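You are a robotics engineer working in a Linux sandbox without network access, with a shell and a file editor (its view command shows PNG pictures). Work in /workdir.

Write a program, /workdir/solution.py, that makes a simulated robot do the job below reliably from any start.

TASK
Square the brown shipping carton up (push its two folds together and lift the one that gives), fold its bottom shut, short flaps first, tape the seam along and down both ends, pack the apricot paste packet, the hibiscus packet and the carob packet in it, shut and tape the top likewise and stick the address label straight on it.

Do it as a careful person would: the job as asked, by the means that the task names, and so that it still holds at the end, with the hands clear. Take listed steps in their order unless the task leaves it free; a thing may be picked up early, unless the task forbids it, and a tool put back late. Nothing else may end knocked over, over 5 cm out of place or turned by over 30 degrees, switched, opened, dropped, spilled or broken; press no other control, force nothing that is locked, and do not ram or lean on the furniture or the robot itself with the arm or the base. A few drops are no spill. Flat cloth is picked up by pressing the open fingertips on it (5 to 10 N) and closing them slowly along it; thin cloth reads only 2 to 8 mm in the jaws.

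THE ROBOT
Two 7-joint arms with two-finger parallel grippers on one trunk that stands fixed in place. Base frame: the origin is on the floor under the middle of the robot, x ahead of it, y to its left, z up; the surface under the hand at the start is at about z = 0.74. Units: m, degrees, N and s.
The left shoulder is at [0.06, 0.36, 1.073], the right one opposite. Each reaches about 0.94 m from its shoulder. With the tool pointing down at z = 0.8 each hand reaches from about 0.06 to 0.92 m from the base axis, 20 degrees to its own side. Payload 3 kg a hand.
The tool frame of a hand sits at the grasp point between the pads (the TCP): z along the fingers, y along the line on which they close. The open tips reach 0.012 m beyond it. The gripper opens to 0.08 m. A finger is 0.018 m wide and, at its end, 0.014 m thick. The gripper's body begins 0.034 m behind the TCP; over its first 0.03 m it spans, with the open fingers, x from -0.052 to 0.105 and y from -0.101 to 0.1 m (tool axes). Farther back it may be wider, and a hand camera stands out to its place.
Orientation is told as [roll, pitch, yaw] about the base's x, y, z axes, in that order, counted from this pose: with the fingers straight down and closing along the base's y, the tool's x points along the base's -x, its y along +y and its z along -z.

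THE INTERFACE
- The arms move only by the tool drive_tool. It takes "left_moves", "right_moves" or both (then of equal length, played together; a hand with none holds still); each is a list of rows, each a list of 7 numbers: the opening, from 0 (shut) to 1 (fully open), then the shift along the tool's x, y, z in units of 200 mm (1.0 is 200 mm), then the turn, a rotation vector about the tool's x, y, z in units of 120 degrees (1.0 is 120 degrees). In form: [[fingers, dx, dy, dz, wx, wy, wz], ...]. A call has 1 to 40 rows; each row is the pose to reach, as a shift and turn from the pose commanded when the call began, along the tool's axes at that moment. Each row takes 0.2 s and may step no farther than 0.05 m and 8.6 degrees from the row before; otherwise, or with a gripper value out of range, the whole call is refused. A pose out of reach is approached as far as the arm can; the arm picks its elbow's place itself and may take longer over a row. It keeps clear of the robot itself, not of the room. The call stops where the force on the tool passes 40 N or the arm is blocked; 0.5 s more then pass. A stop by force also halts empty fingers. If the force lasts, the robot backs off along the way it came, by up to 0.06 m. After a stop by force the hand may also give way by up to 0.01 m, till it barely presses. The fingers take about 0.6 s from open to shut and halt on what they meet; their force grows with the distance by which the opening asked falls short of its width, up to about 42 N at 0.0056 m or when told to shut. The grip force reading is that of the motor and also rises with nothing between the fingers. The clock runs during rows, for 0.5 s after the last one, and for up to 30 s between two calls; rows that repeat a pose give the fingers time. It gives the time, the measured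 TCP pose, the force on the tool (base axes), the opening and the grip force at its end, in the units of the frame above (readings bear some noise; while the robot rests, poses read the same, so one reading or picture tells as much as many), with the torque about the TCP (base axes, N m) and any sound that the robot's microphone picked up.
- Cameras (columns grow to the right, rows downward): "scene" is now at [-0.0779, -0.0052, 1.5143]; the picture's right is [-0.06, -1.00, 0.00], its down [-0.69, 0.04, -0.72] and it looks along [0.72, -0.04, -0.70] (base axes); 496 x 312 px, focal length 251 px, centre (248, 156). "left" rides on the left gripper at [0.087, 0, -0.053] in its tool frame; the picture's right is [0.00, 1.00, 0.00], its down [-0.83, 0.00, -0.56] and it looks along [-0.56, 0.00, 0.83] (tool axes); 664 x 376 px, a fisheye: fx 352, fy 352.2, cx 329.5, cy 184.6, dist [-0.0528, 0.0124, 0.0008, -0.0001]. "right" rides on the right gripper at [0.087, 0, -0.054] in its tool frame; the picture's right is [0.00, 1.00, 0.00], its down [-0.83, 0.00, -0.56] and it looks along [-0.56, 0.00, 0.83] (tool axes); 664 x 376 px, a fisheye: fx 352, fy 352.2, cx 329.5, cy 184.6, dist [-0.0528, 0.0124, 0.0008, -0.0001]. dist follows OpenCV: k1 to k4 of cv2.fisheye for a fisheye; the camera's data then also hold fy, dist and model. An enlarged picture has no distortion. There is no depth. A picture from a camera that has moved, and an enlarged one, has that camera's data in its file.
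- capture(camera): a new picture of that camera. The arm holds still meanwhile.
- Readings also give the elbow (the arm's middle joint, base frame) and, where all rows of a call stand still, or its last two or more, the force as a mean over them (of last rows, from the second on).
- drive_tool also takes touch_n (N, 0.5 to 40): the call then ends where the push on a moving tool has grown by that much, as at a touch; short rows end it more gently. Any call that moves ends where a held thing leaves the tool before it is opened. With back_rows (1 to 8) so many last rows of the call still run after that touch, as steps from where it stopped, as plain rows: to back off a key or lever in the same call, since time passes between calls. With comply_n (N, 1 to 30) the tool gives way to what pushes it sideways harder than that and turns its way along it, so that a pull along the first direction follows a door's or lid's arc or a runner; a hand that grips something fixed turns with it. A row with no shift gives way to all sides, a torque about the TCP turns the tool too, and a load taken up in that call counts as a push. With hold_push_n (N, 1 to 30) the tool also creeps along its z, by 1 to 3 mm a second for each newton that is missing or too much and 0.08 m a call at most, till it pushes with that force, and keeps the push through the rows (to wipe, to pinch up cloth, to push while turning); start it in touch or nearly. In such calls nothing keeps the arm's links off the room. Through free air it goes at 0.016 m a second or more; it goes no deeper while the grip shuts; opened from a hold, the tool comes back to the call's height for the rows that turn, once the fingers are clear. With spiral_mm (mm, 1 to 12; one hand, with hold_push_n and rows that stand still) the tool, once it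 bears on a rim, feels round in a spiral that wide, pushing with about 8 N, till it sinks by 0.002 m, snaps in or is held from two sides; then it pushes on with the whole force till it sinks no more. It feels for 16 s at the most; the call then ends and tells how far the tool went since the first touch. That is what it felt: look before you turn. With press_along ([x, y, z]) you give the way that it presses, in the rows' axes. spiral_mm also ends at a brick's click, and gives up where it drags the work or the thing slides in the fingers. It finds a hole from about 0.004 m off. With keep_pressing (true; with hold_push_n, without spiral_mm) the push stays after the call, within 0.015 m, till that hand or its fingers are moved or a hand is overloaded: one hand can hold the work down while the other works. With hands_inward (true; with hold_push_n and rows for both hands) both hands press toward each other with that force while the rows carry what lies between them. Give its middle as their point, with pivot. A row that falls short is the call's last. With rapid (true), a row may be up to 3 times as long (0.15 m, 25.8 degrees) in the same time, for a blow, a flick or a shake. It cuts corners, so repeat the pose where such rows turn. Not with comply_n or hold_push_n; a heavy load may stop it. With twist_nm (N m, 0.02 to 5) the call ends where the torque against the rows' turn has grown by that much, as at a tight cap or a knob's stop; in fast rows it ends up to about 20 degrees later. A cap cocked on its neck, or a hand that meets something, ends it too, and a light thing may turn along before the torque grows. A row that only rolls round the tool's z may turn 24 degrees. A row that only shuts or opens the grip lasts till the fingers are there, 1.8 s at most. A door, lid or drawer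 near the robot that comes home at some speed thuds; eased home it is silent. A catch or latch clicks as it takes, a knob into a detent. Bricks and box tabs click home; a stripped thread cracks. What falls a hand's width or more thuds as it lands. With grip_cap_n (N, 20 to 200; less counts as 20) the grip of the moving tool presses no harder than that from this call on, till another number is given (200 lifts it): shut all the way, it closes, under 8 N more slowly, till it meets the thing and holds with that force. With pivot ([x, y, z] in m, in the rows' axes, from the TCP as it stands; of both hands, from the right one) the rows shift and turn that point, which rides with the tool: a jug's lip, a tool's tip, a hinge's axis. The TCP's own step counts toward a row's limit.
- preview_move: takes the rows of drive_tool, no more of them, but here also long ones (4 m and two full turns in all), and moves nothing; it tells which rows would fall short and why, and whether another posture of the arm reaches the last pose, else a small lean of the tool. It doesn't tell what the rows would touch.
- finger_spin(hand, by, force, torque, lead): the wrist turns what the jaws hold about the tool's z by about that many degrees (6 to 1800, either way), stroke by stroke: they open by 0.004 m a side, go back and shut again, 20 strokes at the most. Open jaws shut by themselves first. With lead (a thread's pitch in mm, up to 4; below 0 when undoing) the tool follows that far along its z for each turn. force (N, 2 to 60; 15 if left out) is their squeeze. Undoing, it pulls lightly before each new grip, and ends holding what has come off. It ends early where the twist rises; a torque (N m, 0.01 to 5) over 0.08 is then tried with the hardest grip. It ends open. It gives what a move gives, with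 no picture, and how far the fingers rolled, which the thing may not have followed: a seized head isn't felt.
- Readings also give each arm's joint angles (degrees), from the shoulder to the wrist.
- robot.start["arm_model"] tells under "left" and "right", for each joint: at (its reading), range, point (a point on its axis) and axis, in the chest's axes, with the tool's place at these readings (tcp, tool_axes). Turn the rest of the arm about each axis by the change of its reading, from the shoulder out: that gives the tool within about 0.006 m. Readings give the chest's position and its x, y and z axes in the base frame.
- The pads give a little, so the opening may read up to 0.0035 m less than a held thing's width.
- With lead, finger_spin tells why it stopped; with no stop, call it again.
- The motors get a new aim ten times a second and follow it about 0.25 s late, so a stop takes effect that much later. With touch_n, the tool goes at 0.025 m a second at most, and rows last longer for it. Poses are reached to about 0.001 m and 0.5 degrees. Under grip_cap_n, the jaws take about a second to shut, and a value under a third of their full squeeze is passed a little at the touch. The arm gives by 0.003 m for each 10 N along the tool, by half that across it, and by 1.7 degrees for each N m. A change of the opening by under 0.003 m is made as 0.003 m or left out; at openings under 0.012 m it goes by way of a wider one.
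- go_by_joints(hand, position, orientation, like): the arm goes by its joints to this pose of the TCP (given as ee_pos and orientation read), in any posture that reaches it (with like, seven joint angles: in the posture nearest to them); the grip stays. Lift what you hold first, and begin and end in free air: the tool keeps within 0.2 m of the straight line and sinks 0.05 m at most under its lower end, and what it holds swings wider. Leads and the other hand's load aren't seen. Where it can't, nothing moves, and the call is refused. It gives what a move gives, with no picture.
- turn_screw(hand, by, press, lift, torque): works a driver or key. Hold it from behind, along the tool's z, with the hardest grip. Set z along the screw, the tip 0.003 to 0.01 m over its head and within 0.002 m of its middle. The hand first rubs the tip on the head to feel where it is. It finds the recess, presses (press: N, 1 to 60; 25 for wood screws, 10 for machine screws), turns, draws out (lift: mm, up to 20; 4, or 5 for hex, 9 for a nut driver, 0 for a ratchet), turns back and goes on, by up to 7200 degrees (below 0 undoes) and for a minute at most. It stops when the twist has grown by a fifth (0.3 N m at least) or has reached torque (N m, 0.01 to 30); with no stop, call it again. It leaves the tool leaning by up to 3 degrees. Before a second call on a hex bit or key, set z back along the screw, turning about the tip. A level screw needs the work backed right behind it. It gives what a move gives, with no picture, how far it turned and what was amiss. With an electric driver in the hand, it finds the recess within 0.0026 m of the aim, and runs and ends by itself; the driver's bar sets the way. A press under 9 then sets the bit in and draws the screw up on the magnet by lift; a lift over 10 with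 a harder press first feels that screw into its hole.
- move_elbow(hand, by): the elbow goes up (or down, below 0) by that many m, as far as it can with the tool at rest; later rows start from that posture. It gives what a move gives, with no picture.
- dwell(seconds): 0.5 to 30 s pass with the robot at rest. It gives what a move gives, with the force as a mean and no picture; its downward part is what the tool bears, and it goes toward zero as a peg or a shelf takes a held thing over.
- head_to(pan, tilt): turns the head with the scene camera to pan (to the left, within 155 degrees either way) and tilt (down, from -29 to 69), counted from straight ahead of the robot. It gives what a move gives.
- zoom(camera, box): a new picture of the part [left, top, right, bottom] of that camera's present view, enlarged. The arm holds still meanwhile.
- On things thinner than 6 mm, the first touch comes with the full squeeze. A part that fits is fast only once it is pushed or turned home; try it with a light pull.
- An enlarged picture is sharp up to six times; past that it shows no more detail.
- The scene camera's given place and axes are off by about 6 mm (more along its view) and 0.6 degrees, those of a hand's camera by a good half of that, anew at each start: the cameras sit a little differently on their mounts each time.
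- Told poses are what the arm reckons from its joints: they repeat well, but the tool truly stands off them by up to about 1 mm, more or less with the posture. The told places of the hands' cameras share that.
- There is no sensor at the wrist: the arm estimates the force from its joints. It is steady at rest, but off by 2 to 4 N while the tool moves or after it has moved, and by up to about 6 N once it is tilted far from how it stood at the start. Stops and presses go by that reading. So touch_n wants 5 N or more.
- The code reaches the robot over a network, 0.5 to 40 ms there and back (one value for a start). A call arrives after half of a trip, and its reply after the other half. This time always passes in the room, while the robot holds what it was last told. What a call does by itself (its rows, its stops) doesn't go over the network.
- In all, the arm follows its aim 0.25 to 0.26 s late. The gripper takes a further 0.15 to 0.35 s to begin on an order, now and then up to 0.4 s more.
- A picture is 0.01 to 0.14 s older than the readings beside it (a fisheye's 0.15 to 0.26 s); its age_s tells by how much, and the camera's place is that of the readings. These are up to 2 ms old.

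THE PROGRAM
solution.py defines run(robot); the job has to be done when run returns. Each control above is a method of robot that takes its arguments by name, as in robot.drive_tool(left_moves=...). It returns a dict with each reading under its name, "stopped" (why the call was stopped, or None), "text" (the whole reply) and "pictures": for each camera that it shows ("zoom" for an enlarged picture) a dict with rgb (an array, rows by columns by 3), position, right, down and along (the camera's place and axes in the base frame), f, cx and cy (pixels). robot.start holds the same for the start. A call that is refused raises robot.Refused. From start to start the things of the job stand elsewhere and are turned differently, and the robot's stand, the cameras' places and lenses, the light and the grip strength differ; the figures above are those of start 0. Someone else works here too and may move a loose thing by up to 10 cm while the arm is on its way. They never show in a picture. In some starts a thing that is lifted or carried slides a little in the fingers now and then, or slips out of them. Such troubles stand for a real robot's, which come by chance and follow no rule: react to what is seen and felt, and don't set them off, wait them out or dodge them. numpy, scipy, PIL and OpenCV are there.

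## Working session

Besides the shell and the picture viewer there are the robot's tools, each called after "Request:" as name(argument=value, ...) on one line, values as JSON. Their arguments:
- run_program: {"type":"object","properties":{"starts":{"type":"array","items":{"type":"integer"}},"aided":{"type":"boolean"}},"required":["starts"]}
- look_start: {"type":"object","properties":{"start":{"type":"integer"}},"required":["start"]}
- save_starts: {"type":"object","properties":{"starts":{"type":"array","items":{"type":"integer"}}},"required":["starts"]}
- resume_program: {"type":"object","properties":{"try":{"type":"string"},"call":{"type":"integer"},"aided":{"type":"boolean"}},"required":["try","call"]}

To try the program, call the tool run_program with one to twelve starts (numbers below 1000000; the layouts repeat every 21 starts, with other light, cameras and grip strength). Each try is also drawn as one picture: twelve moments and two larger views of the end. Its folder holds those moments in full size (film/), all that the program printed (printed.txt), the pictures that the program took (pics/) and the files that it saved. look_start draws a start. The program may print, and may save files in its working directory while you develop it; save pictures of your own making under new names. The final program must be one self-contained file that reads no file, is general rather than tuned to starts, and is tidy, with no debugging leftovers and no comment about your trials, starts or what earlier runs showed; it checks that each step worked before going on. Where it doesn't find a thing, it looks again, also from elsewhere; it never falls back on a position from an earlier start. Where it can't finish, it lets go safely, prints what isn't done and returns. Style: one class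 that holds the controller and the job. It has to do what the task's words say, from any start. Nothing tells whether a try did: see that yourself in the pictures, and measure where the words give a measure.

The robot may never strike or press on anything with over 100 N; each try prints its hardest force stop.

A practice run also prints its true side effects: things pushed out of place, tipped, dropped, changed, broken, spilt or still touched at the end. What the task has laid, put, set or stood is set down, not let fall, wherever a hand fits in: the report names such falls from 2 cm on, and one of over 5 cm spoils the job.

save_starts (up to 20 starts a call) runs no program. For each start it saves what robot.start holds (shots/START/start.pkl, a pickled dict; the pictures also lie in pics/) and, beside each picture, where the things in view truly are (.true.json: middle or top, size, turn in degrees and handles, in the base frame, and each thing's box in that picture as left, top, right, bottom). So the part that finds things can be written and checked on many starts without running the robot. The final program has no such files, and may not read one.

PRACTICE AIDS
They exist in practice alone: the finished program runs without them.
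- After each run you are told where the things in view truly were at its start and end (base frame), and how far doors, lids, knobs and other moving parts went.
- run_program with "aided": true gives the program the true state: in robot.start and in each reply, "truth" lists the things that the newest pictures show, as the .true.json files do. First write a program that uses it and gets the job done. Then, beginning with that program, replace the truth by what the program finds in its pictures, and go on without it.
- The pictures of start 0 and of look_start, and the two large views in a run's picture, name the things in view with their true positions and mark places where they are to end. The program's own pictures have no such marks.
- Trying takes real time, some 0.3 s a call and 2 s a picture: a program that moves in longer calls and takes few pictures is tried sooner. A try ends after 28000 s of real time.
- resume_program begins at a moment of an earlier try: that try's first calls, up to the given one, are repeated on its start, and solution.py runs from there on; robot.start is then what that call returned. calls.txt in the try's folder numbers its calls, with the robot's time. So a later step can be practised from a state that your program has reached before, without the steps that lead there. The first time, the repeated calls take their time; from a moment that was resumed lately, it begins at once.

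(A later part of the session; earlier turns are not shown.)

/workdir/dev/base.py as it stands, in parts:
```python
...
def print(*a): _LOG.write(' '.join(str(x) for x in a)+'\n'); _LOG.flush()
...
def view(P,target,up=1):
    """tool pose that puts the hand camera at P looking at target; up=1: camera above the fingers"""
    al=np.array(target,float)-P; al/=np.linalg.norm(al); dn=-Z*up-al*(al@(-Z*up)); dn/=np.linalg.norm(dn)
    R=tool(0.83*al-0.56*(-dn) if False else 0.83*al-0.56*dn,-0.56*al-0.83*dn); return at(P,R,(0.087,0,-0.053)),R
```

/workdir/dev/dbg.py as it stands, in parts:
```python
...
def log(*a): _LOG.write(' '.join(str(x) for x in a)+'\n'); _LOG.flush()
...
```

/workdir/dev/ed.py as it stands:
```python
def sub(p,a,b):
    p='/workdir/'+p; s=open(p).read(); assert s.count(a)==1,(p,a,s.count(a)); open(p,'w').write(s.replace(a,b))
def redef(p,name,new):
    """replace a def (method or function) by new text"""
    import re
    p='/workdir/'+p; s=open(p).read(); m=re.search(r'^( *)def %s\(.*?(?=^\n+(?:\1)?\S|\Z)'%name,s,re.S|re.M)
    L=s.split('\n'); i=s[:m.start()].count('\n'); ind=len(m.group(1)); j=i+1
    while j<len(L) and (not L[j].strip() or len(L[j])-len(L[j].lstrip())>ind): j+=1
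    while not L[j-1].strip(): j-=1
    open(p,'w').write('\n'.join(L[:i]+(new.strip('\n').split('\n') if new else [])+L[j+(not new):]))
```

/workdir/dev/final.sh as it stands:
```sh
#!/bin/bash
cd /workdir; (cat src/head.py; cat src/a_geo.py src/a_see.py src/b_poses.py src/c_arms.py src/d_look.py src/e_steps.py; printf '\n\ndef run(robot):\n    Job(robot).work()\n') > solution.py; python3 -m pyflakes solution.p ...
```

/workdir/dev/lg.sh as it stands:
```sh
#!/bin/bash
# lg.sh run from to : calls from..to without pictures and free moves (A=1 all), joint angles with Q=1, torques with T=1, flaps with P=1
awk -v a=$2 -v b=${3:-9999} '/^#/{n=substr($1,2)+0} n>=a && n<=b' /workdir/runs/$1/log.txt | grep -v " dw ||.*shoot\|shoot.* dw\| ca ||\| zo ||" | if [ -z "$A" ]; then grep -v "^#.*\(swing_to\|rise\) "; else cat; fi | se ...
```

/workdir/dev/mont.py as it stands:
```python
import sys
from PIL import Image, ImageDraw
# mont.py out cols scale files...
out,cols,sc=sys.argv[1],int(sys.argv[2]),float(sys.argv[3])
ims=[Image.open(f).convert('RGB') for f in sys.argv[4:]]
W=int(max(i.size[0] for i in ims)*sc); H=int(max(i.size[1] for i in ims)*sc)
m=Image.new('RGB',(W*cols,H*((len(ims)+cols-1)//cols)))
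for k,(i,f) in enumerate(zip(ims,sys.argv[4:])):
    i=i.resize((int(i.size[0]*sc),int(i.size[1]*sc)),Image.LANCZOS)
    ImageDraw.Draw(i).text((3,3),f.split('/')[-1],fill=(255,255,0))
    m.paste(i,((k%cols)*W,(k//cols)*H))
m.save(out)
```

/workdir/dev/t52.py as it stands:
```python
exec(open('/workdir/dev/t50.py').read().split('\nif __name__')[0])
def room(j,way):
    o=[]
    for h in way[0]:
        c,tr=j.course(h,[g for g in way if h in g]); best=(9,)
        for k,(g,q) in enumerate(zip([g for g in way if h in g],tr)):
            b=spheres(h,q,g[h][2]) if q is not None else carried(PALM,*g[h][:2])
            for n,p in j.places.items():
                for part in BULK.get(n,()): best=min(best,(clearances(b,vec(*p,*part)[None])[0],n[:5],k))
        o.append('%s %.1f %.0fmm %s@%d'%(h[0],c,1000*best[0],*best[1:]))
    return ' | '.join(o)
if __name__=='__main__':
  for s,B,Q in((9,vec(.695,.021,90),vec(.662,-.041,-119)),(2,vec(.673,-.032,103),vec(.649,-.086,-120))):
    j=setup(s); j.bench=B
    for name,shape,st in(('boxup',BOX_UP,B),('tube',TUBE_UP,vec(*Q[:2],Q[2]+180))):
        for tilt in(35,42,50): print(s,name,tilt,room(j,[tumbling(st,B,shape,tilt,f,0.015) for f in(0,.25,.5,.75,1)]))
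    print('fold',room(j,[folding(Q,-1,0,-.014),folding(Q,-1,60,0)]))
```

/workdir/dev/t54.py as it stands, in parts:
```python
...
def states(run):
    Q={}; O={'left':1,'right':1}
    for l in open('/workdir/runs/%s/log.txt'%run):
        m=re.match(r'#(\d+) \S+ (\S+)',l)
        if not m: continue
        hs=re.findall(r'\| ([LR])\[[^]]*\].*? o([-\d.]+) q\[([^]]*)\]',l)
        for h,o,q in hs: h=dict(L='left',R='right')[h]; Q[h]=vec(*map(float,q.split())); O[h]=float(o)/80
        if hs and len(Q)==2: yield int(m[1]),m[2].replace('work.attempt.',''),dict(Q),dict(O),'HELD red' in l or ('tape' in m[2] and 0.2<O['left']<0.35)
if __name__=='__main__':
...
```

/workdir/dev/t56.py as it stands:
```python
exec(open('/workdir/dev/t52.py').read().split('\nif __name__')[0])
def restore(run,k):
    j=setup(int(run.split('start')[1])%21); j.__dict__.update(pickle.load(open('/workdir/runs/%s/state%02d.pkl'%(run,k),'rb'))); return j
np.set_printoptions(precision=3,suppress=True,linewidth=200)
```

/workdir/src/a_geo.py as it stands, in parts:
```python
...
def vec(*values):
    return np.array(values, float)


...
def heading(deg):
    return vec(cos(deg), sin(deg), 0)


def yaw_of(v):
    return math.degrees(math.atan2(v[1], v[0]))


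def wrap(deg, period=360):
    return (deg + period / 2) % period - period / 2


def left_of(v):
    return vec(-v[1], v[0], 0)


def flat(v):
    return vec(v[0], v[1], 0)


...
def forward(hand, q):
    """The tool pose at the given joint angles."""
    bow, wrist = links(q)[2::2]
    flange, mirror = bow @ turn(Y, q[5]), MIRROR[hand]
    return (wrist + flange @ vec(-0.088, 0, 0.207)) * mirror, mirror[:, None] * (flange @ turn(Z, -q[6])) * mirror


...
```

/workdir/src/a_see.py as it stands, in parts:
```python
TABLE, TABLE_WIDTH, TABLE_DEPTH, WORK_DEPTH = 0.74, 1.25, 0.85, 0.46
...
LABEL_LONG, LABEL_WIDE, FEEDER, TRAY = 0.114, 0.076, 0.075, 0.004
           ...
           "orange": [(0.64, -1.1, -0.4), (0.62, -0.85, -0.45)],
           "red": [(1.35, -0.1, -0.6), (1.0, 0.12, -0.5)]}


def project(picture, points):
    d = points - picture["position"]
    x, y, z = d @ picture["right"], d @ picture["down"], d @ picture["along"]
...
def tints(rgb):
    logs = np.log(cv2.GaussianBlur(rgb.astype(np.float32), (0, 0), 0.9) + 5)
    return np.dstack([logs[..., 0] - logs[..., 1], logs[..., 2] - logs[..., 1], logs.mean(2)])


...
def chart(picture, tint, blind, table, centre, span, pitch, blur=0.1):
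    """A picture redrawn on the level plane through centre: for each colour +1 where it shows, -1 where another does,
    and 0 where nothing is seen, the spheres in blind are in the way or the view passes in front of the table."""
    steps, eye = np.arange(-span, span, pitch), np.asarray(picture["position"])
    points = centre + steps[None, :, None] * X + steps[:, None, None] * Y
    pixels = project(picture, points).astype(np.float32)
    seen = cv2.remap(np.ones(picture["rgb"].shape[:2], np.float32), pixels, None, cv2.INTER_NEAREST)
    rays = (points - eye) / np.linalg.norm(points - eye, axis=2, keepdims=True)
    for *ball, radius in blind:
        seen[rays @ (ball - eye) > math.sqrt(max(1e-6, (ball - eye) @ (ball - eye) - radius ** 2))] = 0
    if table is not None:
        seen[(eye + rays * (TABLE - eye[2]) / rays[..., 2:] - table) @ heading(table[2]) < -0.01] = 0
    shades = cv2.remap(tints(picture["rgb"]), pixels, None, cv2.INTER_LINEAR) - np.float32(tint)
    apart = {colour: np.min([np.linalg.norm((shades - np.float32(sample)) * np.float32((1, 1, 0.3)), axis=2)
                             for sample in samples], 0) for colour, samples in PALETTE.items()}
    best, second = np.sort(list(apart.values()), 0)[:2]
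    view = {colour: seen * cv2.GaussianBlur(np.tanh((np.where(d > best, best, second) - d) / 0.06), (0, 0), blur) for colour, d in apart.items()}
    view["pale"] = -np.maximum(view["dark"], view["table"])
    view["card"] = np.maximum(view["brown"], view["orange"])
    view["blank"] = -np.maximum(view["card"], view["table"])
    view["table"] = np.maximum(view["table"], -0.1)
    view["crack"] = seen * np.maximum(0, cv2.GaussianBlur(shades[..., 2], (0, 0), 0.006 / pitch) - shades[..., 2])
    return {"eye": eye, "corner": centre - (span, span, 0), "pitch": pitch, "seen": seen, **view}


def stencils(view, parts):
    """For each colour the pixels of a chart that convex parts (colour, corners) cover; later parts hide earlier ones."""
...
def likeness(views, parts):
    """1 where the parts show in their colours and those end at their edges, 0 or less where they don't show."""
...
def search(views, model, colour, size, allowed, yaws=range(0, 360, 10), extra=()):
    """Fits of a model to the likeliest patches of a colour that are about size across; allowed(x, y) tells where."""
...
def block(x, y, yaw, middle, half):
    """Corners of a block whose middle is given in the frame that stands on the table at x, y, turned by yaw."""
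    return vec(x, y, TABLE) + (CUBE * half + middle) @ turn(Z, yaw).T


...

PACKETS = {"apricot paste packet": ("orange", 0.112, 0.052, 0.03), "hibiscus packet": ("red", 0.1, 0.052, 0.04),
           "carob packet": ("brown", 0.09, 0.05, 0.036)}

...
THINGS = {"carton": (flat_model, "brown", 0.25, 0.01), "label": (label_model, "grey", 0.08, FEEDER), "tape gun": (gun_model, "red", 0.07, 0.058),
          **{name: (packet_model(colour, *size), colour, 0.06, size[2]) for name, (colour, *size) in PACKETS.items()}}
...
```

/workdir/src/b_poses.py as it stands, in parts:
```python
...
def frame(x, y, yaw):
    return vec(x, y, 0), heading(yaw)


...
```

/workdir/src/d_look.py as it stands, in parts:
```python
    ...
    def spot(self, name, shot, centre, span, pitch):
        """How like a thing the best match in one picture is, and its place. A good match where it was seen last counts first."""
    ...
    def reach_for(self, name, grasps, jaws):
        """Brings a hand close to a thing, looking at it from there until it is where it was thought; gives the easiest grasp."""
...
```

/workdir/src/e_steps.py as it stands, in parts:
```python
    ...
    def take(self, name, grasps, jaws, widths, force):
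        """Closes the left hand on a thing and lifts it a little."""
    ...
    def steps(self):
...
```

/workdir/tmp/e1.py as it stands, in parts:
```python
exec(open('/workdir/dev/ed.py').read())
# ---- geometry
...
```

View /workdir/tmp/m.png

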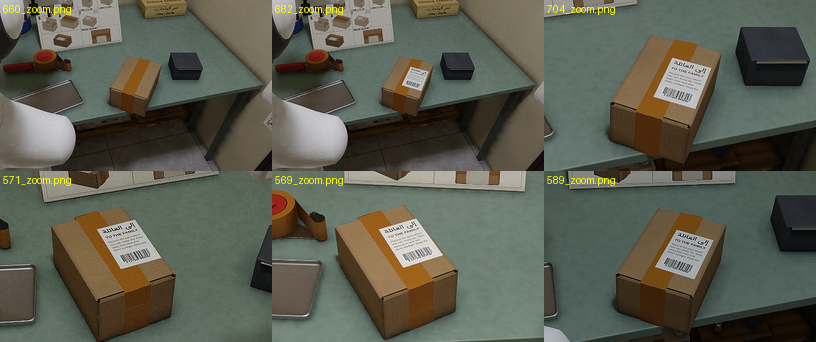

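```bash
cd /workdir && sed -n '/STEP 13/,$p' runs/067_start9/log.txt | grep "SPOT\|FAILED\|take dr\|approach dr.*L\[" | sed 's/ T\[[^]]*\]//; s/ q\[[^]]*\]//; s/||.*//; s/work.attempt.//' | cut -c1-130 | head -40; echo; A=1 Q=1 dev/lg.sh 067_start6 355 368 | cut -c1-170
```

```text
#326 t640 pack.take.reach_for.approach dr | L[651 -102 1070] F[0 1 -1] o68.0 
#328 t646 pack.take.reach_for.approach dr | L[684 219 852] F[2 1 -2] o68.0 
   SPOT carob packet 0.21 [675 226 169] err [4 -1 -1]
   SPOT carob packet 0.64 [674 228 166] err [3 1 -4]
   SPOT carob packet 0.35 [670 212 162] err [-1 -15 -8]
   SPOT carob packet 0.62 [675 228 175] err [4 1 5]
#339 t656 pack.take.reach_for.approach dr | L[479 323 1123] F[1 0 -0] o68.0 
#342 t662 pack.take.reach_for.approach dr | L[688 224 852] F[1 0 0] o68.0 
   SPOT carob packet 0.43 [675 227 170] err [4 0 -0]
#345 t667 pack.take dr | L[674 226 774] F[1 0 0] o68.0 
#346 t672 pack.take dr | L[674 226 774] F[1 0 -0] o0.0 
FAILED 13 RuntimeError('the jaws missed the carob packet') | take:1187 < pack:1208 < f:1528
#353 t686 pack.take.reach_for.approach dr | L[479 323 1123] F[0 -0 1] o67.7 
#356 t691 pack.take.reach_for.approach dr | L[688 225 852] F[-0 2 -1] o67.7 
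   SPOT carob packet 0.32 [677 319 174] err [2 2 -2]
#360 t695 pack.take.reach_for.approach dr | L[688 225 1070] F[0 1 -2] o67.7 
#362 t698 pack.take.reach_for.approach dr | L[692 317 852] F[-0 1 -2] o67.7 
   SPOT carob packet 0.16 [687 317 173] err [12 -0 -3]
   SPOT carob packet 0.61 [675 319 178] err [0 2 2]
   SPOT carob packet 0.57 [670 298 173] err [-5 -19 -3]
   SPOT carob packet 0.68 [679 318 179] err [4 1 3]
#373 t708 pack.take.reach_for.approach dr | L[478 323 1123] F[1 -0 -0] o67.7 
#376 t712 pack.take.reach_for.approach dr | L[690 311 853] F[1 1 0] o67.7 
   SPOT carob packet 0.19 [686 317 175] err [11 -0 -1]
   SPOT carob packet 0.61 [677 319 177] err [2 2 1]
   SPOT carob packet 0.57 [670 298 185] err [-5 -19 9]
   SPOT carob packet 0.69 [679 318 180] err [4 1 4]
#387 t722 pack.take.reach_for.approach dr | L[478 324 1123] F[2 0 0] o67.7 
#390 t727 pack.take.reach_for.approach dr | L[689 311 851] F[-0 1 -2] o67.7 
   SPOT carob packet 0.14 [687 317 175] err [12 -0 -1]
   SPOT carob packet 0.61 [678 319 177] err [3 2 1]
   SPOT carob packet 0.58 [672 298 182] err [-3 -19 6]
   SPOT carob packet 0.69 [679 318 180] err [4 1 4]
FAILED 13 RuntimeError('the carob packet was not where it had been seen') | reach_for:1005 < take:1183 < pack:1208 < f:1528
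#402 t739 pack.take.reach_for.approach dr | L[478 324 1123] F[0 1 -0] o67.7 
#405 t744 pack.take.reach_for.approach dr | L[689 312 852] F[1 0 -1] o67.7 
   SPOT carob packet 0.18 [685 317 175] err [10 0 -1]
   SPOT carob packet 0.64 [681 317 180] err [6 0 4]
   SPOT carob packet 0.56 [671 299 185] err [-4 -18 9]
   SPOT carob packet 0.69 [679 317 179] err [4 0 3]

#355 fold_short_flaps.bring.see_box.park.swing_to go | L[466 252 1123] F[1 -2 -0] o61.3 q[14 -24 1 136 0 69 15] || C[633 -141 792] y92
   SEE model 0.57 [698 -139] [93 -53 -39] err [-6.5 -0.7 0.5]
#357 fold_short_flaps.bring.approach L[466 252 1123] F[2 -1 -1] o48.2 q[14 -24 1 136 0 69 15] || C[633 -141 792] y92
#358 fold_short_flaps.bring.approach.swing_to go | L[566 94 1116] F[1 2 -1] o48.2 q[26 -2 7 118 -25 57 4] || C[633 -141 792] y92
#359 work.attempt.fold_short_flaps.bring.approach.swing_to go_by_joints REFUSED it found no way there; nothing moved
#360 fold_short_flaps.bring.approach.swing_to L[567 -128 1074] F[-0 0 0] o48.2 q[37 18 14 102 -50 47 -4] || C[633 -141 792] y92
   NOTE 360 ['left hand out of reach: row 10 (row 10: the arm would meet the other arm; short by 0.018 m and 3.0 degrees)']
#361 fold_short_flaps.bring.approach L[563 -145 923] F[-1 -1 1] o48.2 q[77 36 -33 106 -35 24 -5] || C[633 -141 792] y92
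#362 fold_short_flaps.bring L[592 -144 888] F[-0 2 0] o48.2 q[73 42 -31 101 -33 21 -6] || C[633 -141 792] y92
#363 fold_short_flaps.bring L[593 -144 890] F[2 0 3] o3.2 q[73 42 -32 101 -33 21 -6] || C[633 -141 792] y92
#364 fold_short_flaps.bring L[601 -146 890] F[-2 -1 5] o3.0 q[73 44 -31 97 -31 26 -3] || C[640 -140 792] y98
#365 fold_short_flaps.bring L[602 -144 888] F[-1 -0 1] o40.2 q[72 44 -31 97 -30 26 -4] || C[640 -140 792] y98
#366 fold_short_flaps.bring L[564 -149 935] F[3 1 -0] o40.2 q[77 36 -32 102 -33 30 -2] || C[640 -140 792] y98
#367 fold_short_flaps.bring.see_box.park.rise L[564 -149 966] F[0 0 -0] o40.2 q[77 32 -32 102 -33 33 -4] || C[640 -140 792] y98
   NOTE 367 ['left hand out of reach: row 2 (row 2: the arm would meet the other arm; short by 0.037 m and 0.0 degrees)']
FAILED 14 RuntimeError('the left hand fell short of its goal') | move:636 < rise:693 < park:729 < see_box:958 < bring:1118 < fold_short_flaps:1144 < f:1528
#368 BACK.wait dw || C[640 -140 792] y98
```

```bash
cd /workdir && sed -n '/STEP 3/,/STEP 4/p' runs/067_start1/log.txt | grep "SEE\|FAILED\|drag dr" | sed 's/ T\[[^]]*\]//; s/ q\[[^]]*\]//; s/||.*C\[/C[/; s/work.attempt.//; s/square_up.lay_out.//' | cut -c1-130 | head -50
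```

```text
   SEE tube_model 0.74 [685 393] [55 -0] err [5.0 1.2 0.4]
   SEE flat_model 0.81 [682 391] [55] err [2.0 0.0 0.3]
#37 t88 drag dr | L[680 390 766] F[-3 -0 19] o80.0 C[641 334 742] y55 t0
#38 t94 drag dr | L[681 407 767] F[1 -6 15] o80.0 C[622 375 742] y28 t0
#39 t96 drag dr | L[678 410 799] F[2 0 -2] o80.0 C[621 377 742] y28 t0
   SEE flat_model 0.77 [684 410] [28] err [1.5 0.1 -0.1]
#47 t116 drag dr | L[688 407 767] F[-2 -1 18] o80.0 C[621 377 742] y28 t0
#48 t123 drag dr | L[684 430 767] F[-1 -3 17] o80.0 C[617 434 742] y5 t0
#49 t124 drag dr | L[682 431 799] F[2 -1 0] o80.0 C[616 434 742] y5 t0
   SEE flat_model 0.74 [687 440] [6] err [1.5 -0.4 0.9]
#57 t143 drag dr | L[688 440 764] F[-5 0 16] o80.0 C[617 434 742] y5 t0
#58 t151 drag dr | L[700 421 764] F[0 1 15] o80.0 C[641 454 742] y-27 t0
#59 t152 drag dr | L[698 421 796] F[0 -1 0] o80.0 C[640 454 742] y-28 t0
   SEE flat_model 0.82 [703 422] [-26] err [1.0 0.6 1.5]
#66 t166 drag dr | L[704 423 764] F[-4 -0 16] o79.7 C[641 454 742] y-28 t0
#67 t173 drag dr | L[668 425 764] F[5 -1 15] o80.0 C[635 482 742] y-55 t0
#68 t174 drag dr | L[664 425 795] F[2 -1 -1] o80.0 C[634 482 742] y-55 t0
   SEE flat_model 0.79 [676 425] [-53] err [1.8 0.5 1.7]
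#75 t190 drag dr | L[676 424 764] F[-4 2 15] o80.0 C[634 482 742] y-55 t0
#76 t198 drag dr | L[625 347 764] F[2 10 18] o79.7 C[620 440 742] y-81 t0
#77 t200 drag dr | L[627 320 764] F[-5 13 17] o80.0 C[615 436 742] y-80 t0
#78 t202 drag dr | L[625 315 797] F[1 -1 -0] o80.0 C[615 436 742] y-80 t0
   SEE flat_model 0.75 [630 365] [-79] err [2.5 -2.3 1.3]
#85 t219 drag dr | L[627 365 766] F[-9 1 21] o80.0 C[615 436 742] y-80 t0
#86 t226 drag dr | L[623 315 767] F[-6 -4 20] o80.0 C[587 411 742] y-66 t0
#87 t228 drag dr | L[623 317 798] F[0 -1 -0] o80.0 C[587 411 742] y-66 t0
   SEE flat_model 0.77 [617 346] [-64] err [1.5 -1.1 1.6]
#94 t246 drag dr | L[616 345 766] F[-9 -0 22] o80.0 C[588 411 742] y-66 t0
#95 t254 drag dr | L[623 313 766] F[-6 -5 18] o80.0 C[628 385 742] y-93 t0
#96 t256 drag dr | L[622 316 798] F[1 -1 -1] o80.0 C[627 387 742] y-93 t0
   SEE flat_model 0.78 [626 314] [-92] err [2.5 -3.3 1.4]
FAILED 3 RuntimeError('the flat carton did not come along') | lay_out:1032 < square_up:1057 < f:1528
   SEE tube_model 0.75 [627 317] [-92 2] err [3.5 -0.3 0.9]
   SEE flat_model 0.78 [626 315] [-92] err [2.5 -2.6 1.4]
   SEE tube_model 0.71 [627 349] [-92 90] err [2.8 -0.8 0.4]
```

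```bash
cd /workdir && cat > dev/t58.py <<'E'
exec(open('/workdir/src/a_geo.py').read())
import re,glob,sys
for f in sorted(glob.glob('/workdir/runs/%s*/log.txt'%sys.argv[1])):
    L=[l for l in open(f) if re.match(r'#\d+ \S+ \S*drag dr',l)]; o=[]; k=0
    while k<len(L):
        n=[int(re.match(r'#(\d+)',l)[1]) for l in L[k:]]; m=1
        while m<len(n) and n[m]==n[0]+m: m+=1
        a,b=L[k],L[k+m-2]; k+=m
        def P(l):
            h=re.search(r'\| ([LR])\[([^]]*)\] F\[([^]]*)\].* q\[([^]]*)\]',l); q=vec(*map(float,h[4].split())); p,R=forward(dict(L='left',R='right')[h[1]],q)
            return p,R,float(h[3].split()[2]),float(re.search(r' y(-?\d+)',l)[1]),h[1]
        try: pa,Ra,Fa,ya,h=P(a); pb,Rb,Fb,yb,_=P(b)
        except TypeError: continue
        o.append('%s l%.0f s%.0f d%.0f %.0f->%.0f F%.0f/%.0f'%(h,np.degrees(np.arccos(-Ra[2,2])),wrap(yaw_of(-Ra[:,0])-ya),1000*np.linalg.norm(pb-pa),wrap(yaw_of(Rb[:,1])-yaw_of(Ra[:,1])),wrap(yb-ya),Fa,Fb))
    if o: print(f.split('/')[3],' | '.join(o))
E
python3 dev/t58.py '06[3-7]'
```

```text
065_start1 L l1 s-180 d71 176->27 F16/15 | L l0 s89 d22 151->3 F16/20 | L l25 s179 d6 -33->-32 F21/19 | L l24 s-179 d33 -1->-2 F21/16 | L l0 s-1 d39 0->1 F17/17
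065_start16 L l1 s0 d37 -87->-85 F20/19
065_start2 R l25 s90 d68 7->3 F14/12
065_start5 R l0 s-90 d79 11->4 F16/14 | R l1 s91 d10 6->3 F11/12 | L l25 s1 d12 2->2 F14/17
066_start1 L l25 s-179 d15 -59->-29 F19/16 | L l24 s-91 d22 -59->-27 F14/16 | L l25 s-89 d24 -63->-30 F19/16 | L l25 s-87 d39 -64->-31 F20/13 | L l1 s2 d113 -39->-33 F16/17 | L l25 s3 d5 -7->-4 F21/20
066_start16 L l25 s-91 d13 -56->-16 F21/22 | L l26 s-89 d10 -42->-14 F22/24 | L l25 s-89 d23 -30->-15 F25/22 | L l25 s-90 d9 -15->-2 F22/23 | L l24 s-90 d14 -11->-1 F23/26 | L l24 s-89 d13 -10->-5 F24/23 | L l25 s1 d38 -5->-5 F22/21
066_start4 L l25 s-89 d51 -53->-26 F20/18 | L l25 s-90 d6 -26->-17 F20/15
066_start5 R l25 s-180 d70 10->4 F16/13
067_start1 L l25 s180 d21 -59->-27 F19/15 | L l25 s-90 d30 -63->-23 F18/17 | L l0 s91 d35 -64->-32 F16/15 | L l0 s92 d36 -60->-27 F16/15 | L l0 s2 d113 -40->-25 F15/17 | L l25 s-88 d56 -16->14 F21/20 | L l24 s-90 d28 -29->-27 F22/18
067_start2 R l0 s-180 d92 -38->-35 F15/18
067_start4 L l25 s-90 d92 -47->-13 F20/22 | L l25 s-91 d12 -32->-24 F21/24 | L l25 s-90 d13 -9->-4 F21/20
067_start6 R l26 s91 d12 2->1 F12/10
067_start9 R l0 s180 d17 -16->-12 F17/16 | R l1 s89 d6 -4->-3 F18/18
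```

```bash
cd /workdir && ls runs/067_start9/pics/*left.png | tail -12 | tr '\n' ' '; python3 dev/mont.py tmp/m.png 2 0.8 $(ls runs/067_start9/pics/*left.png | tail -12 | sed -n '1p;3p;4p;5p')
```

```text
runs/067_start9/pics/422_left.png runs/067_start9/pics/428_left.png runs/067_start9/pics/437_left.png runs/067_start9/pics/442_left.png runs/067_start9/pics/452_left.png runs/067_start9/pics/457_left.png runs/067_start9/pics/467_left.png runs/067_start9/pics/472_left.png runs/067_start9/pics/481_left.png runs/067_start9/pics/486_left.png runs/067_start9/pics/495_left.png runs/067_start9/pics/500_left.png 
```

View /workdir/tmp/m.png

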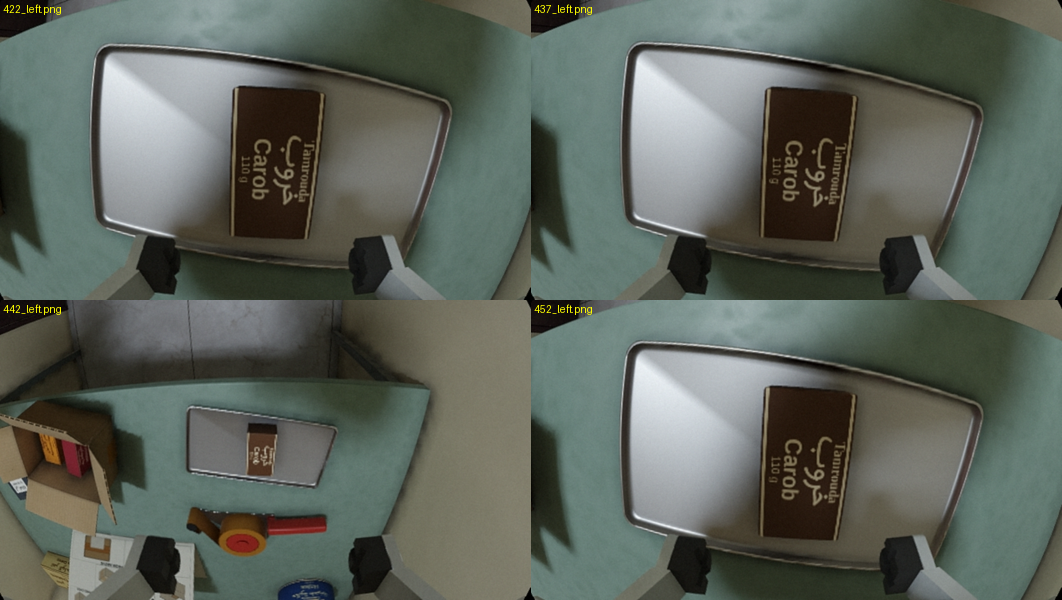

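```bash
cd /workdir && cat > dev/t59.py <<'E'
exec(open('/workdir/dev/t56.py').read())
import glob,json,os
from PIL import Image
def true_place2(T,name):
    k={'carton':'C','label':'address label','tape gun':'red tape gun'}.get(name,name)
    if k not in T: return None
    c=vec(*T[k]['centre']); y=T[k]['yaw']; a=heading(y)
    if name=='carton': c=c+0.07*a
    if name=='label': y+=90
    if name=='tape gun': c=c+0.037*a+0.006*left_of(a)
    return vec(c[0],c[1],y)
def shots(run):
    """pairs the saved shot records with the run's pictures"""
    recs=[pickle.load(open(f,'rb')) for f in sorted(glob.glob(run+'/shot*.pkl'))]
    pics=sorted(glob.glob(run+'/pics/*.png'),key=lambda f:int(os.path.basename(f).split('_')[0]))
    pics=[p for p in pics if int(os.path.basename(p).split('_')[0])>0 and not p.endswith('scene.png')]
    if len(pics)!=len(recs): print('mismatch',run,len(pics),len(recs)); return
    for r,p in zip(recs,pics):
        def load(r=r,p=p):
            d=json.load(open(p[:-3]+'json')); pic={k:(np.array(v) if isinstance(v,list) else v) for k,v in d.items()}; pic['rgb']=np.array(Image.open(p).convert('RGB'))
            if r['camera']=='scene':
                pic.update({k:r['skew'][0]@pic[k] for k in('position','right','down','along')}); pic['position']=pic['position']+r['skew'][1]
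            return pic,r['tint'],r['blind'],r['table']
        yield r,p,load
if __name__=='__main__':
  for run in sorted(glob.glob('/workdir/runs/06[67]*')):
    o={n:[] for n in PACKETS}
    for r,p,load in shots(run):
        if 'pack.take.reach_for.shoot' not in r['where']: continue
        shot=load(); pic=shot[0]
        n=min((n for n in PACKETS if n in r['T']),key=lambda n:math.dist(r['T'][n]['centre'][:2],(pic['position']+0.12*pic['along'])[:2]))
        t=true_place2(r['T'],n); _,l,w,h=PACKETS[n]; m=np.zeros(pic['rgb'].shape[:2],np.uint8)
        cv2.fillConvexPoly(m,cv2.convexHull(project(pic,block(*t,(0,0,TRAY+h),(l*.45,w*.4,0))).astype(np.int32)),1)
        c=np.median(tints(pic['rgb'])[m>0],0)-shot[1]; v=[chart(*shot,flat(t)+(TABLE+h)*Z,0.15,0.0012)]
        if len(o[n])<2: o[n].append('%s %.2f'%(np.round(c,2),likeness(v,THINGS[n][0](*t))))
    print(os.path.basename(run),' | '.join(n[:3]+' '+', '.join(x) for n,x in o.items()))
E
python3 dev/t59.py x
```

```text
066_start1 apr [ 0.61 -0.79 -0.43] 0.29 | hib [ 1.12  0.26 -0.5 ] 0.47 | car [ 0.49 -0.18 -0.72] 0.19
066_start16 apr [ 0.64 -0.9  -0.38] 0.58 | hib [ 1.1   0.22 -0.48] 0.29 | car [ 0.46 -0.15 -0.53] 0.29
066_start2 apr  | hib  | car 
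066_start4 apr [ 0.67 -0.9  -0.46] 0.75 | hib [ 1.2   0.24 -0.58] 0.48 | car [ 0.51 -0.17 -0.68] 0.30, [ 0.53 -0.19 -0.78] 0.48
066_start5 apr [ 0.77 -1.09 -0.83] 0.66 | hib [ 1.4   0.09 -1.23] 0.34, [ 1.38  0.1  -1.16] 0.32 | car [ 0.59 -0.36 -1.3 ] 0.31, [ 0.43 -0.12 -0.48] 0.06
066_start9 apr  | hib  | car 
067_start1 apr [ 0.59 -0.76 -0.46] 0.17, [ 0.59 -0.77 -0.38] 0.20 | hib [ 1.16  0.19 -0.5 ] 0.49 | car [ 0.51 -0.2  -0.7 ] 0.34
067_start2 apr [ 0.79 -1.02 -0.7 ] 0.59 | hib [ 1.23  0.13 -0.69] 0.25 | car [ 0.57 -0.36 -1.14] 0.31
067_start3 apr [ 0.79 -1.04 -0.98] 0.67 | hib [ 1.36  0.1  -1.28] 0.31 | car [ 0.58 -0.38 -1.51] 0.16
067_start4 apr [ 0.68 -0.91 -0.46] 0.76 | hib [ 1.19  0.26 -0.5 ] 0.47 | car [ 0.54 -0.2  -0.89] 0.27
067_start6 apr [ 0.71 -0.95 -0.65] 0.62 | hib [ 1.27  0.13 -0.89] 0.32 | car [ 0.56 -0.33 -1.1 ] 0.40
067_start9 apr [ 0.8  -1.18 -0.96] 0.73 | hib [ 1.42  0.09 -1.31] 0.34 | car [ 0.54 -0.24 -1.1 ] 0.11, [ 0.58 -0.36 -1.45] 0.28
```

```bash
cd /workdir && cat > dev/t60.py <<'E'
exec(open('/workdir/dev/t59.py').read().split('\nif __name__')[0])
def near_shots(pat):
  for run in sorted(glob.glob('/workdir/runs/'+pat)):
    seen={}
    for r,p,load in shots(run):
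        if 'pack.take.reach_for.shoot' not in r['where']: continue
        shot=load(); pic=shot[0]
        n=min((n for n in PACKETS if n in r['T']),key=lambda n:math.dist(r['T'][n]['centre'][:2],(pic['position']+0.12*pic['along'])[:2]))
        seen[n]=seen.get(n,0)+1
        if seen[n]<=2: yield os.path.basename(run),n,true_place2(r['T'],n),shot,r
COL={'table':(90,140,90),'grey':(200,200,200),'dark':(40,40,40),'brown':(40,90,150),'orange':(0,160,255),'red':(0,0,220)}
def tile(shot,t,h,span=0.09):
    v=chart(*shot,flat(t)+(TABLE+h)*Z,span,0.0012); steps=np.arange(-span,span,0.0012); pts=flat(t)+(TABLE+h)*Z+steps[None,:,None]*X+steps[:,None,None]*Y
    a=cv2.remap(shot[0]['rgb'],project(shot[0],pts).astype(np.float32),None,cv2.INTER_LINEAR)[...,::-1]
    b=sum(np.maximum(v[c],0)[...,None]*vec(*COL[c]) for c in COL if c in v)
    return np.vstack([a,np.clip(b,0,255).astype(np.uint8)])
if __name__=='__main__':
    T=[tile(shot,t,PACKETS[n][3]) for run,n,t,shot,r in near_shots('067*') ][:16]
    cv2.imwrite('/workdir/tmp/m.png',np.vstack([np.hstack(T[:8]),np.hstack(T[8:16])]))
E
python3 dev/t60.py x
```

```text
(no output)
```

View /workdir/tmp/m.png

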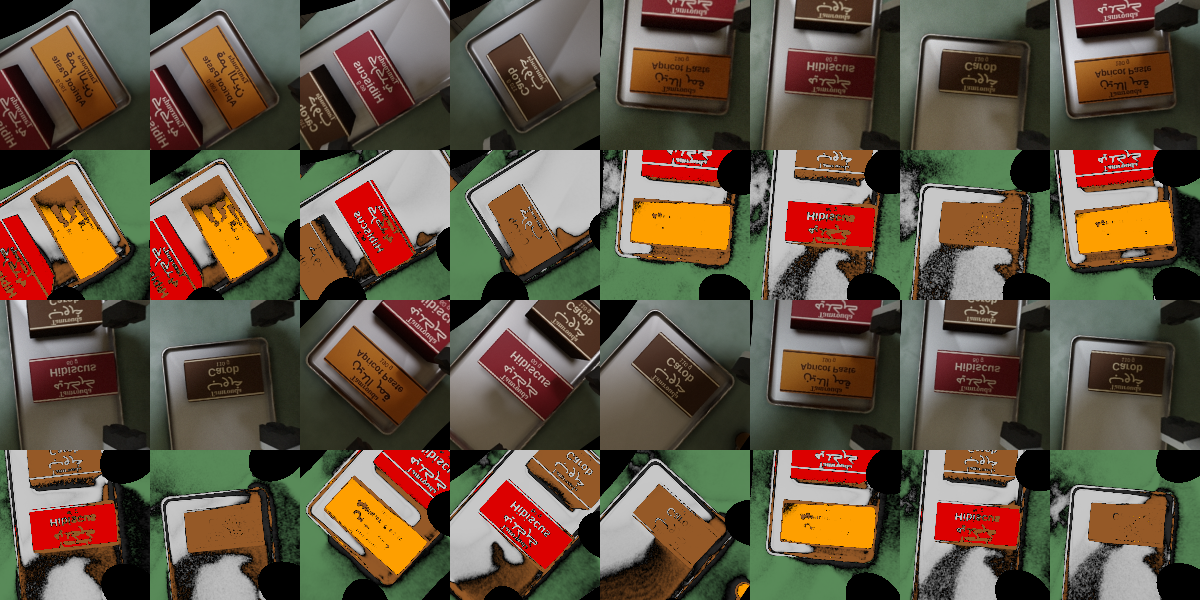

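```bash
cd /workdir && cat > tmp/a.py <<'E'
exec(open('/workdir/dev/t60.py').read().split('\nif __name__')[0])
def spread(shot,t,n):
    pic=shot[0]; _,l,w,h=PACKETS[n]; span=0.09; steps=np.arange(-span,span,0.0012); c=flat(t)+(TABLE+h)*Z
    pts=c+steps[None,:,None]*X+steps[:,None,None]*Y
    sh=cv2.remap(tints(pic['rgb']),project(pic,pts).astype(np.float32),None,cv2.INTER_LINEAR)-np.float32(shot[1])
    v=chart(*shot,c,span,0.0012); m=list(stencils(v,THINGS[n][0](*t)).values())[0]
    i=(cv2.erode(m,np.ones((7,7)))>0)&(v['seen']>0); a=(cv2.dilate(m,np.ones((21,21)))>cv2.dilate(m,np.ones((7,7))))&(v['seen']>0)
    if i.sum()<200: return None
    k=1 if n[0]=='a' else 0; P=lambda x:' '.join('%.2f'%y for y in x)
    return 'in '+P(np.percentile(sh[i][:,k],(10,30,50,90)))+' out '+P(np.percentile(sh[a][:,k],(50,25,10) if k else (50,75,90)))
o={n:[] for n in PACKETS}
for run,n,t,shot,r in near_shots('06[67]*'): o[n].append(spread(shot,t,n))
for n in ('carob packet',): print(n); print('\n'.join(o[n]))
print('\n'.join(o['apricot paste packet'][:5]));print('\n'.join(o['hibiscus packet'][:4]))
for run in sorted(glob.glob('/workdir/runs/067*')):
    for r,p,load in list(shots(run)):
        if 'find_things' in r['where'] and r['camera']!='right':
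            print(run[-7:],r['camera'][0],' | '.join(str(spread(load(),true_place2(r['T'],n),n)) for n in PACKETS if n[0]!='h' and n in r['T']))
E
python3 tmp/a.py x
```

```text
carob packet
in 0.27 0.46 0.50 0.62 out 0.20 0.26 0.30
in 0.28 0.43 0.47 0.61 out 0.16 0.23 0.25
in 0.31 0.47 0.52 0.63 out 0.21 0.26 0.28
in 0.32 0.49 0.54 0.64 out 0.15 0.23 0.26
in 0.31 0.50 0.59 0.62 out 0.19 0.24 0.26
in 0.23 0.35 0.43 0.53 out 0.17 0.22 0.32
in 0.28 0.47 0.52 0.61 out 0.18 0.25 0.29
in 0.35 0.51 0.57 0.65 out 0.22 0.25 0.29
in 0.35 0.52 0.58 0.65 out 0.23 0.25 0.28
in 0.33 0.50 0.54 0.65 out 0.21 0.25 0.30
in 0.35 0.49 0.56 0.64 out 0.21 0.24 0.27
in 0.30 0.52 0.54 0.59 out 0.23 0.25 0.29
in 0.32 0.55 0.58 0.62 out 0.22 0.24 0.28
in -1.21 -1.07 -0.84 -0.63 out -0.00 -0.19 -0.25
in -1.27 -1.07 -0.92 -0.73 out -0.05 -0.23 -0.27
in -1.25 -1.08 -0.92 -0.71 out 0.01 -0.22 -0.26
in -1.29 -1.20 -1.10 -0.80 out -0.14 -0.24 -0.28
in -1.25 -1.06 -0.80 -0.56 out -0.00 -0.15 -0.24
in 0.43 1.03 1.13 1.49 out 0.16 0.20 0.24
in 0.41 0.96 1.12 1.49 out 0.14 0.17 0.23
in 0.44 1.09 1.22 1.52 out 0.14 0.20 0.25
in 0.41 0.86 1.40 1.50 out 0.20 0.25 0.29
_start1 l in -0.93 -0.78 -0.73 -0.61 out 0.08 0.04 0.02 | in 0.32 0.38 0.45 0.59 out 0.19 0.20 0.22
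_start1 s in -1.10 -1.02 -0.96 -0.78 out -0.00 -0.02 -0.04 | None
_start2 l in -1.14 -1.07 -1.03 -0.75 out 0.05 0.01 -0.03 | in 0.28 0.35 0.45 0.60 out 0.19 0.21 0.23
_start2 s in -1.15 -1.04 -0.93 -0.49 out -0.03 -0.09 -0.20 | in 0.34 0.42 0.50 0.60 out 0.23 0.25 0.27
_start3 l in -1.14 -1.09 -1.03 -0.72 out 0.03 0.00 -0.01 | in 0.32 0.42 0.50 0.59 out 0.20 0.23 0.26
_start3 s in -1.16 -1.06 -0.98 -0.57 out 0.01 -0.03 -0.14 | in 0.32 0.38 0.45 0.58 out 0.23 0.29 0.33
_start4 l in -1.11 -1.01 -0.94 -0.75 out 0.03 -0.06 -0.17 | in 0.32 0.41 0.49 0.57 out 0.17 0.23 0.26
_start4 s None | in 0.39 0.46 0.52 0.64 out 0.24 0.25 0.29
_start6 l in -1.11 -1.06 -1.01 -0.65 out 0.02 -0.01 -0.06 | in 0.30 0.37 0.47 0.59 out 0.19 0.21 0.23
_start6 s in -1.16 -1.07 -0.99 -0.67 out 0.00 -0.04 -0.08 | in 0.32 0.39 0.46 0.59 out 0.22 0.24 0.26
_start9 l in -1.10 -1.05 -1.00 -0.79 out 0.05 0.01 -0.01 | in 0.32 0.41 0.48 0.56 out 0.18 0.20 0.21
_start9 s in -1.10 -1.00 -0.92 -0.60 out 0.00 -0.03 -0.07 | in 0.34 0.40 0.46 0.57 out 0.21 0.28 0.34
```

```bash
cd /workdir && cat > dev/t61.py <<'E'
exec(open('/workdir/dev/t60.py').read().split('\nif __name__')[0])
exec(open('/workdir/src/d_look.py').read().join(['class Look(Job):','']))
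j=Look(R0(0)); res={}
for run in sorted(glob.glob('/workdir/runs/06[4-7]*')):
    for r,p,load in shots(run):
        if 'find_things' in r['where'] and r['camera']!='right' and sys.argv[2]=='far':
            j.table=r['table']; j.places={}; front,ahead=frame(*j.table); shot=load()
            for n in PACKETS:
                if n in r['T']:
                    like,pl=j.spot(n,shot,front+0.23*ahead,0.65,0.003); t=true_place2(r['T'],n)
                    res.setdefault((n,r['camera']),[]).append('%.2f/%.0f'%(like,1000*math.dist(pl[:2],t[:2])) if pl is not None else '-')
if sys.argv[2]=='near':
  for run,n,t,shot,r in near_shots('06[4-7]*'):
    j.table=r['table']; j.places={n:r['places'][n]}; like,pl=j.spot(n,shot,j.places[n],0.22,0.0012)
    res.setdefault(n,[]).append('%.2f/%.0f/%.0f'%(like,1000*math.dist(pl[:2],t[:2]),wrap(pl[2]-t[2],180)))
for k,v in res.items(): print(k,' '.join(v))
E
(python3 dev/t61.py x far > tmp/o1.txt 2>&1 & python3 dev/t61.py x near > tmp/o2.txt 2>&1; wait); cat tmp/o1.txt tmp/o2.txt
python3 - <<'E'
exec(open('/workdir/dev/ed.py').read())
sub('src/a_see.py','''           "red": [(1.35, -0.1, -0.6), (1.0, 0.12, -0.5)]}
''','''           "red": [(1.35, -0.1, -0.6), (1.0, 0.12, -0.5)]}

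# The packets' colours as ranges of the first two, which leave out the warm sheen of the tray.
RANGES = {"amber": ((0.4, -2), (1.0, -0.52)), "crimson": ((0.85, -0.35), (3, 1)), "cocoa": ((0.34, -0.52), (0.75, -0.04))}
''')
sub('src/a_see.py','''    view["pale"] =''','''    for colour, (low, high) in RANGES.items():
        inside = np.minimum(shades[..., :2] - np.float32(low), np.float32(high) - shades[..., :2]).min(2)
        view[colour] = seen * cv2.morphologyEx(np.tanh(inside / 0.04), cv2.MORPH_CLOSE, np.ones((1 + 2 * int(0.0025 / pitch),) * 2))
    view["pale"] =''')
sub('src/a_see.py','''("orange", 0.112, 0.052, 0.03), "hibiscus packet": ("red", 0.1''','''("amber", 0.112, 0.052, 0.03), "hibiscus packet": ("crimson", 0.1''')
sub('src/a_see.py','("brown", 0.09, 0.05','("cocoa", 0.09, 0.05')
E
echo NEW; (python3 dev/t61.py x far > tmp/o1.txt 2>&1 & python3 dev/t61.py x near > tmp/o2.txt 2>&1; wait); cat tmp/o1.txt tmp/o2.txt
```

```text
mismatch /workdir/runs/064_start4 8 7
('apricot paste packet', 'left') 0.10/3 0.68/7 0.63/3 0.62/5 0.64/5 0.63/3 0.13/5 0.68/7 0.63/3 0.74/7 0.62/3 0.63/2 0.13/1 0.62/3 0.61/9 0.67/9 0.58/4 0.63/3
('hibiscus packet', 'left') 0.40/7 0.28/9 0.52/5 0.51/3 0.48/6 0.49/2 0.43/5 0.28/6 0.50/5 0.55/10 0.52/3 0.49/2 0.45/6 0.52/5 0.48/10 0.54/8 0.46/7 0.49/2
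('carob packet', 'left') 0.72/6 0.39/8 0.52/4 0.62/5 0.36/5 0.62/4 0.77/6 0.44/7 0.54/5 0.76/6 0.63/6 0.63/3 0.76/6 0.53/7 0.59/8 0.75/9 0.57/5 0.63/3
('apricot paste packet', 'scene') 0.60/2 0.23/217 0.56/7 0.60/1 0.60/5 0.55/6 0.60/4 0.14/214 0.57/3 -0.86/214 0.60/2 0.54/7 0.59/1 0.57/7 0.58/5 0.00/181 0.58/3 0.54/9
('hibiscus packet', 'scene') 0.64/7 0.03/44 0.67/9 0.66/3 0.40/7 0.67/2 0.65/8 -0.02/25 0.67/4 - 0.66/1 0.67/1 0.53/4 0.68/6 0.56/1 - 0.56/2 0.66/1
('carob packet', 'scene') -0.38/228 0.66/7 0.63/7 0.66/2 0.45/10 0.66/2 -0.37/226 0.56/3 0.62/4 0.79/14 0.67/4 0.63/1 -0.43/230 0.63/7 0.61/3 0.75/11 0.54/3 0.65/1
mismatch /workdir/runs/064_start4 8 7
mismatch /workdir/runs/064_start4 8 7
apricot paste packet 0.63/4/2 0.78/6/-0 0.79/5/1 0.60/2/0 0.39/4/-0 0.62/2/-0 0.79/1/-2 0.80/4/-1 0.27/7/-4 0.31/10/-3 0.84/5/-0 0.77/5/-1 0.79/0/-0 0.63/4/-0 0.88/3/0
hibiscus packet 0.36/3/-3 0.34/4/-1 0.41/4/1 0.49/2/0 0.49/1/-0 0.36/3/1 0.49/1/3 0.39/4/0 0.40/3/-2 0.52/1/1 0.42/4/0 0.40/4/-0 0.48/2/1 0.35/2/-5 0.46/3/0
carob packet 0.37/5/1 0.48/5/-2 0.33/4/4 0.34/6/1 0.38/4/1 0.33/2/0 0.46/2/2 0.51/5/0 0.50/10/0 0.45/3/1 0.48/6/-3 0.37/5/-2 0.27/1/-0 0.48/3/-5 0.21/4/-1 0.43/4/-0
NEW
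mismatch /workdir/runs/064_start4 8 7
('apricot paste packet', 'left') 0.61/6 0.72/6 0.65/3 0.70/5 0.71/4 0.66/2 0.63/5 0.72/7 0.67/5 0.77/6 0.71/5 0.68/2 0.62/2 0.66/3 0.64/6 0.76/7 0.64/5 0.68/3
('hibiscus packet', 'left') 0.12/6 0.02/8 0.14/6 0.11/5 0.19/5 0.15/3 0.08/8 -0.04/7 0.14/5 0.22/11 0.12/5 0.15/2 0.14/8 0.13/6 0.16/6 0.27/10 0.11/5 0.15/4
('carob packet', 'left') 0.46/6 0.08/8 0.35/8 0.47/2 0.38/6 0.40/2 0.46/7 0.09/9 0.33/7 0.51/9 0.45/2 0.40/2 0.49/6 0.33/5 0.39/7 0.46/10 0.39/3 0.41/2
('apricot paste packet', 'scene') 0.69/2 0.29/212 0.65/13 0.71/1 0.69/10 0.65/6 0.68/1 0.19/211 0.65/7 0.00/152 0.72/2 0.64/8 0.68/1 0.65/9 0.62/4 0.00/135 0.63/9 0.63/8
('hibiscus packet', 'scene') 0.18/11 0.00/50 0.18/9 0.14/4 -0.07/11 0.10/1 0.24/10 -0.01/51 0.17/4 - 0.13/1 0.14/1 0.17/8 0.17/7 0.06/3 - 0.04/4 0.10/1
('carob packet', 'scene') -0.47/231 0.49/8 0.50/6 0.48/0 0.34/7 0.44/4 -0.41/228 0.40/4 0.48/4 0.76/10 0.47/2 0.45/1 -0.45/227 0.48/5 0.39/3 0.74/10 0.38/3 0.47/1
mismatch /workdir/runs/064_start4 8 7
mismatch /workdir/runs/064_start4 8 7
apricot paste packet 0.71/4/2 0.88/5/-1 0.90/4/-0 0.85/2/-1 0.85/3/-1 0.72/4/3 0.87/1/-1 0.85/4/-1 0.83/2/0 0.87/3/-1 0.89/5/0 0.82/4/-1 0.89/1/-1 0.71/2/-1 0.90/3/0
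hibiscus packet 0.46/3/-4 0.49/4/-1 0.58/5/1 0.67/3/-0 0.65/1/-1 0.47/3/6 0.76/1/1 0.57/6/0 0.57/4/-0 0.78/2/1 0.57/4/1 0.65/5/3 0.75/1/3 0.51/3/-5 0.69/3/0
carob packet 0.60/2/3 0.72/5/0 0.71/2/-1 0.78/3/-0 0.63/3/4 0.81/1/-1 0.79/0/-2 0.76/4/0 0.78/10/0 0.78/2/-0 0.78/5/-1 0.77/4/-1 0.78/2/-0 0.65/3/-2 0.83/4/0 0.86/4/-0
```

```bash
cd /workdir && sed -i 's/"crimson": ((0.85, -0.35), (3, 1)), "cocoa": ((0.34, -0.52), (0.75, -0.04))/"crimson": ((0.58, -0.14), (3, 1)), "cocoa": ((0.31, -0.52), (0.75, -0.04))/' src/a_see.py && (python3 dev/t61.py x far > tmp/o1.txt 2>&1 & python3 dev/t61.py x near > tmp/o2.txt 2>&1; wait); grep -hv "mismatch\|apricot" tmp/o1.txt tmp/o2.txt
```

```text
('hibiscus packet', 'left') 0.52/5 0.48/7 0.54/7 0.54/2 0.52/4 0.52/3 0.48/4 0.44/8 0.52/7 0.69/6 0.55/3 0.52/2 0.50/3 0.54/5 0.50/8 0.67/7 0.49/7 0.52/3
('carob packet', 'left') 0.63/5 0.26/7 0.48/8 0.55/2 0.32/6 0.50/0 0.64/4 0.27/8 0.47/7 0.62/9 0.54/3 0.51/2 0.63/5 0.46/8 0.50/5 0.62/9 0.51/4 0.52/2
('hibiscus packet', 'scene') 0.74/6 0.09/39 0.70/7 0.68/2 0.46/8 0.70/1 0.77/6 0.13/5 0.71/5 - 0.69/1 0.70/1 0.71/6 0.69/6 0.60/3 - 0.59/2 0.69/1
('carob packet', 'scene') -0.43/224 0.58/7 0.58/6 0.59/3 0.33/6 0.58/1 -0.39/225 0.52/3 0.57/4 0.74/11 0.59/2 0.57/1 -0.41/221 0.57/5 0.50/3 0.72/11 0.49/3 0.58/1
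hibiscus packet 0.66/3/1 0.62/3/-2 0.70/5/2 0.84/3/-0 0.87/1/-0 0.66/3/3 0.87/1/0 0.77/4/0 0.76/3/-1 0.85/2/1 0.70/5/-1 0.73/4/-0 0.88/0/0 0.63/3/1 0.83/3/0
carob packet 0.63/2/2 0.62/5/-1 0.63/2/0 0.63/3/1 0.63/2/3 0.72/1/-1 0.72/0/-0 0.75/5/-0 0.77/10/0 0.71/3/-1 0.69/6/-1 0.71/3/-0 0.65/0/0 0.64/3/-5 0.72/4/-0 0.81/4/0
```

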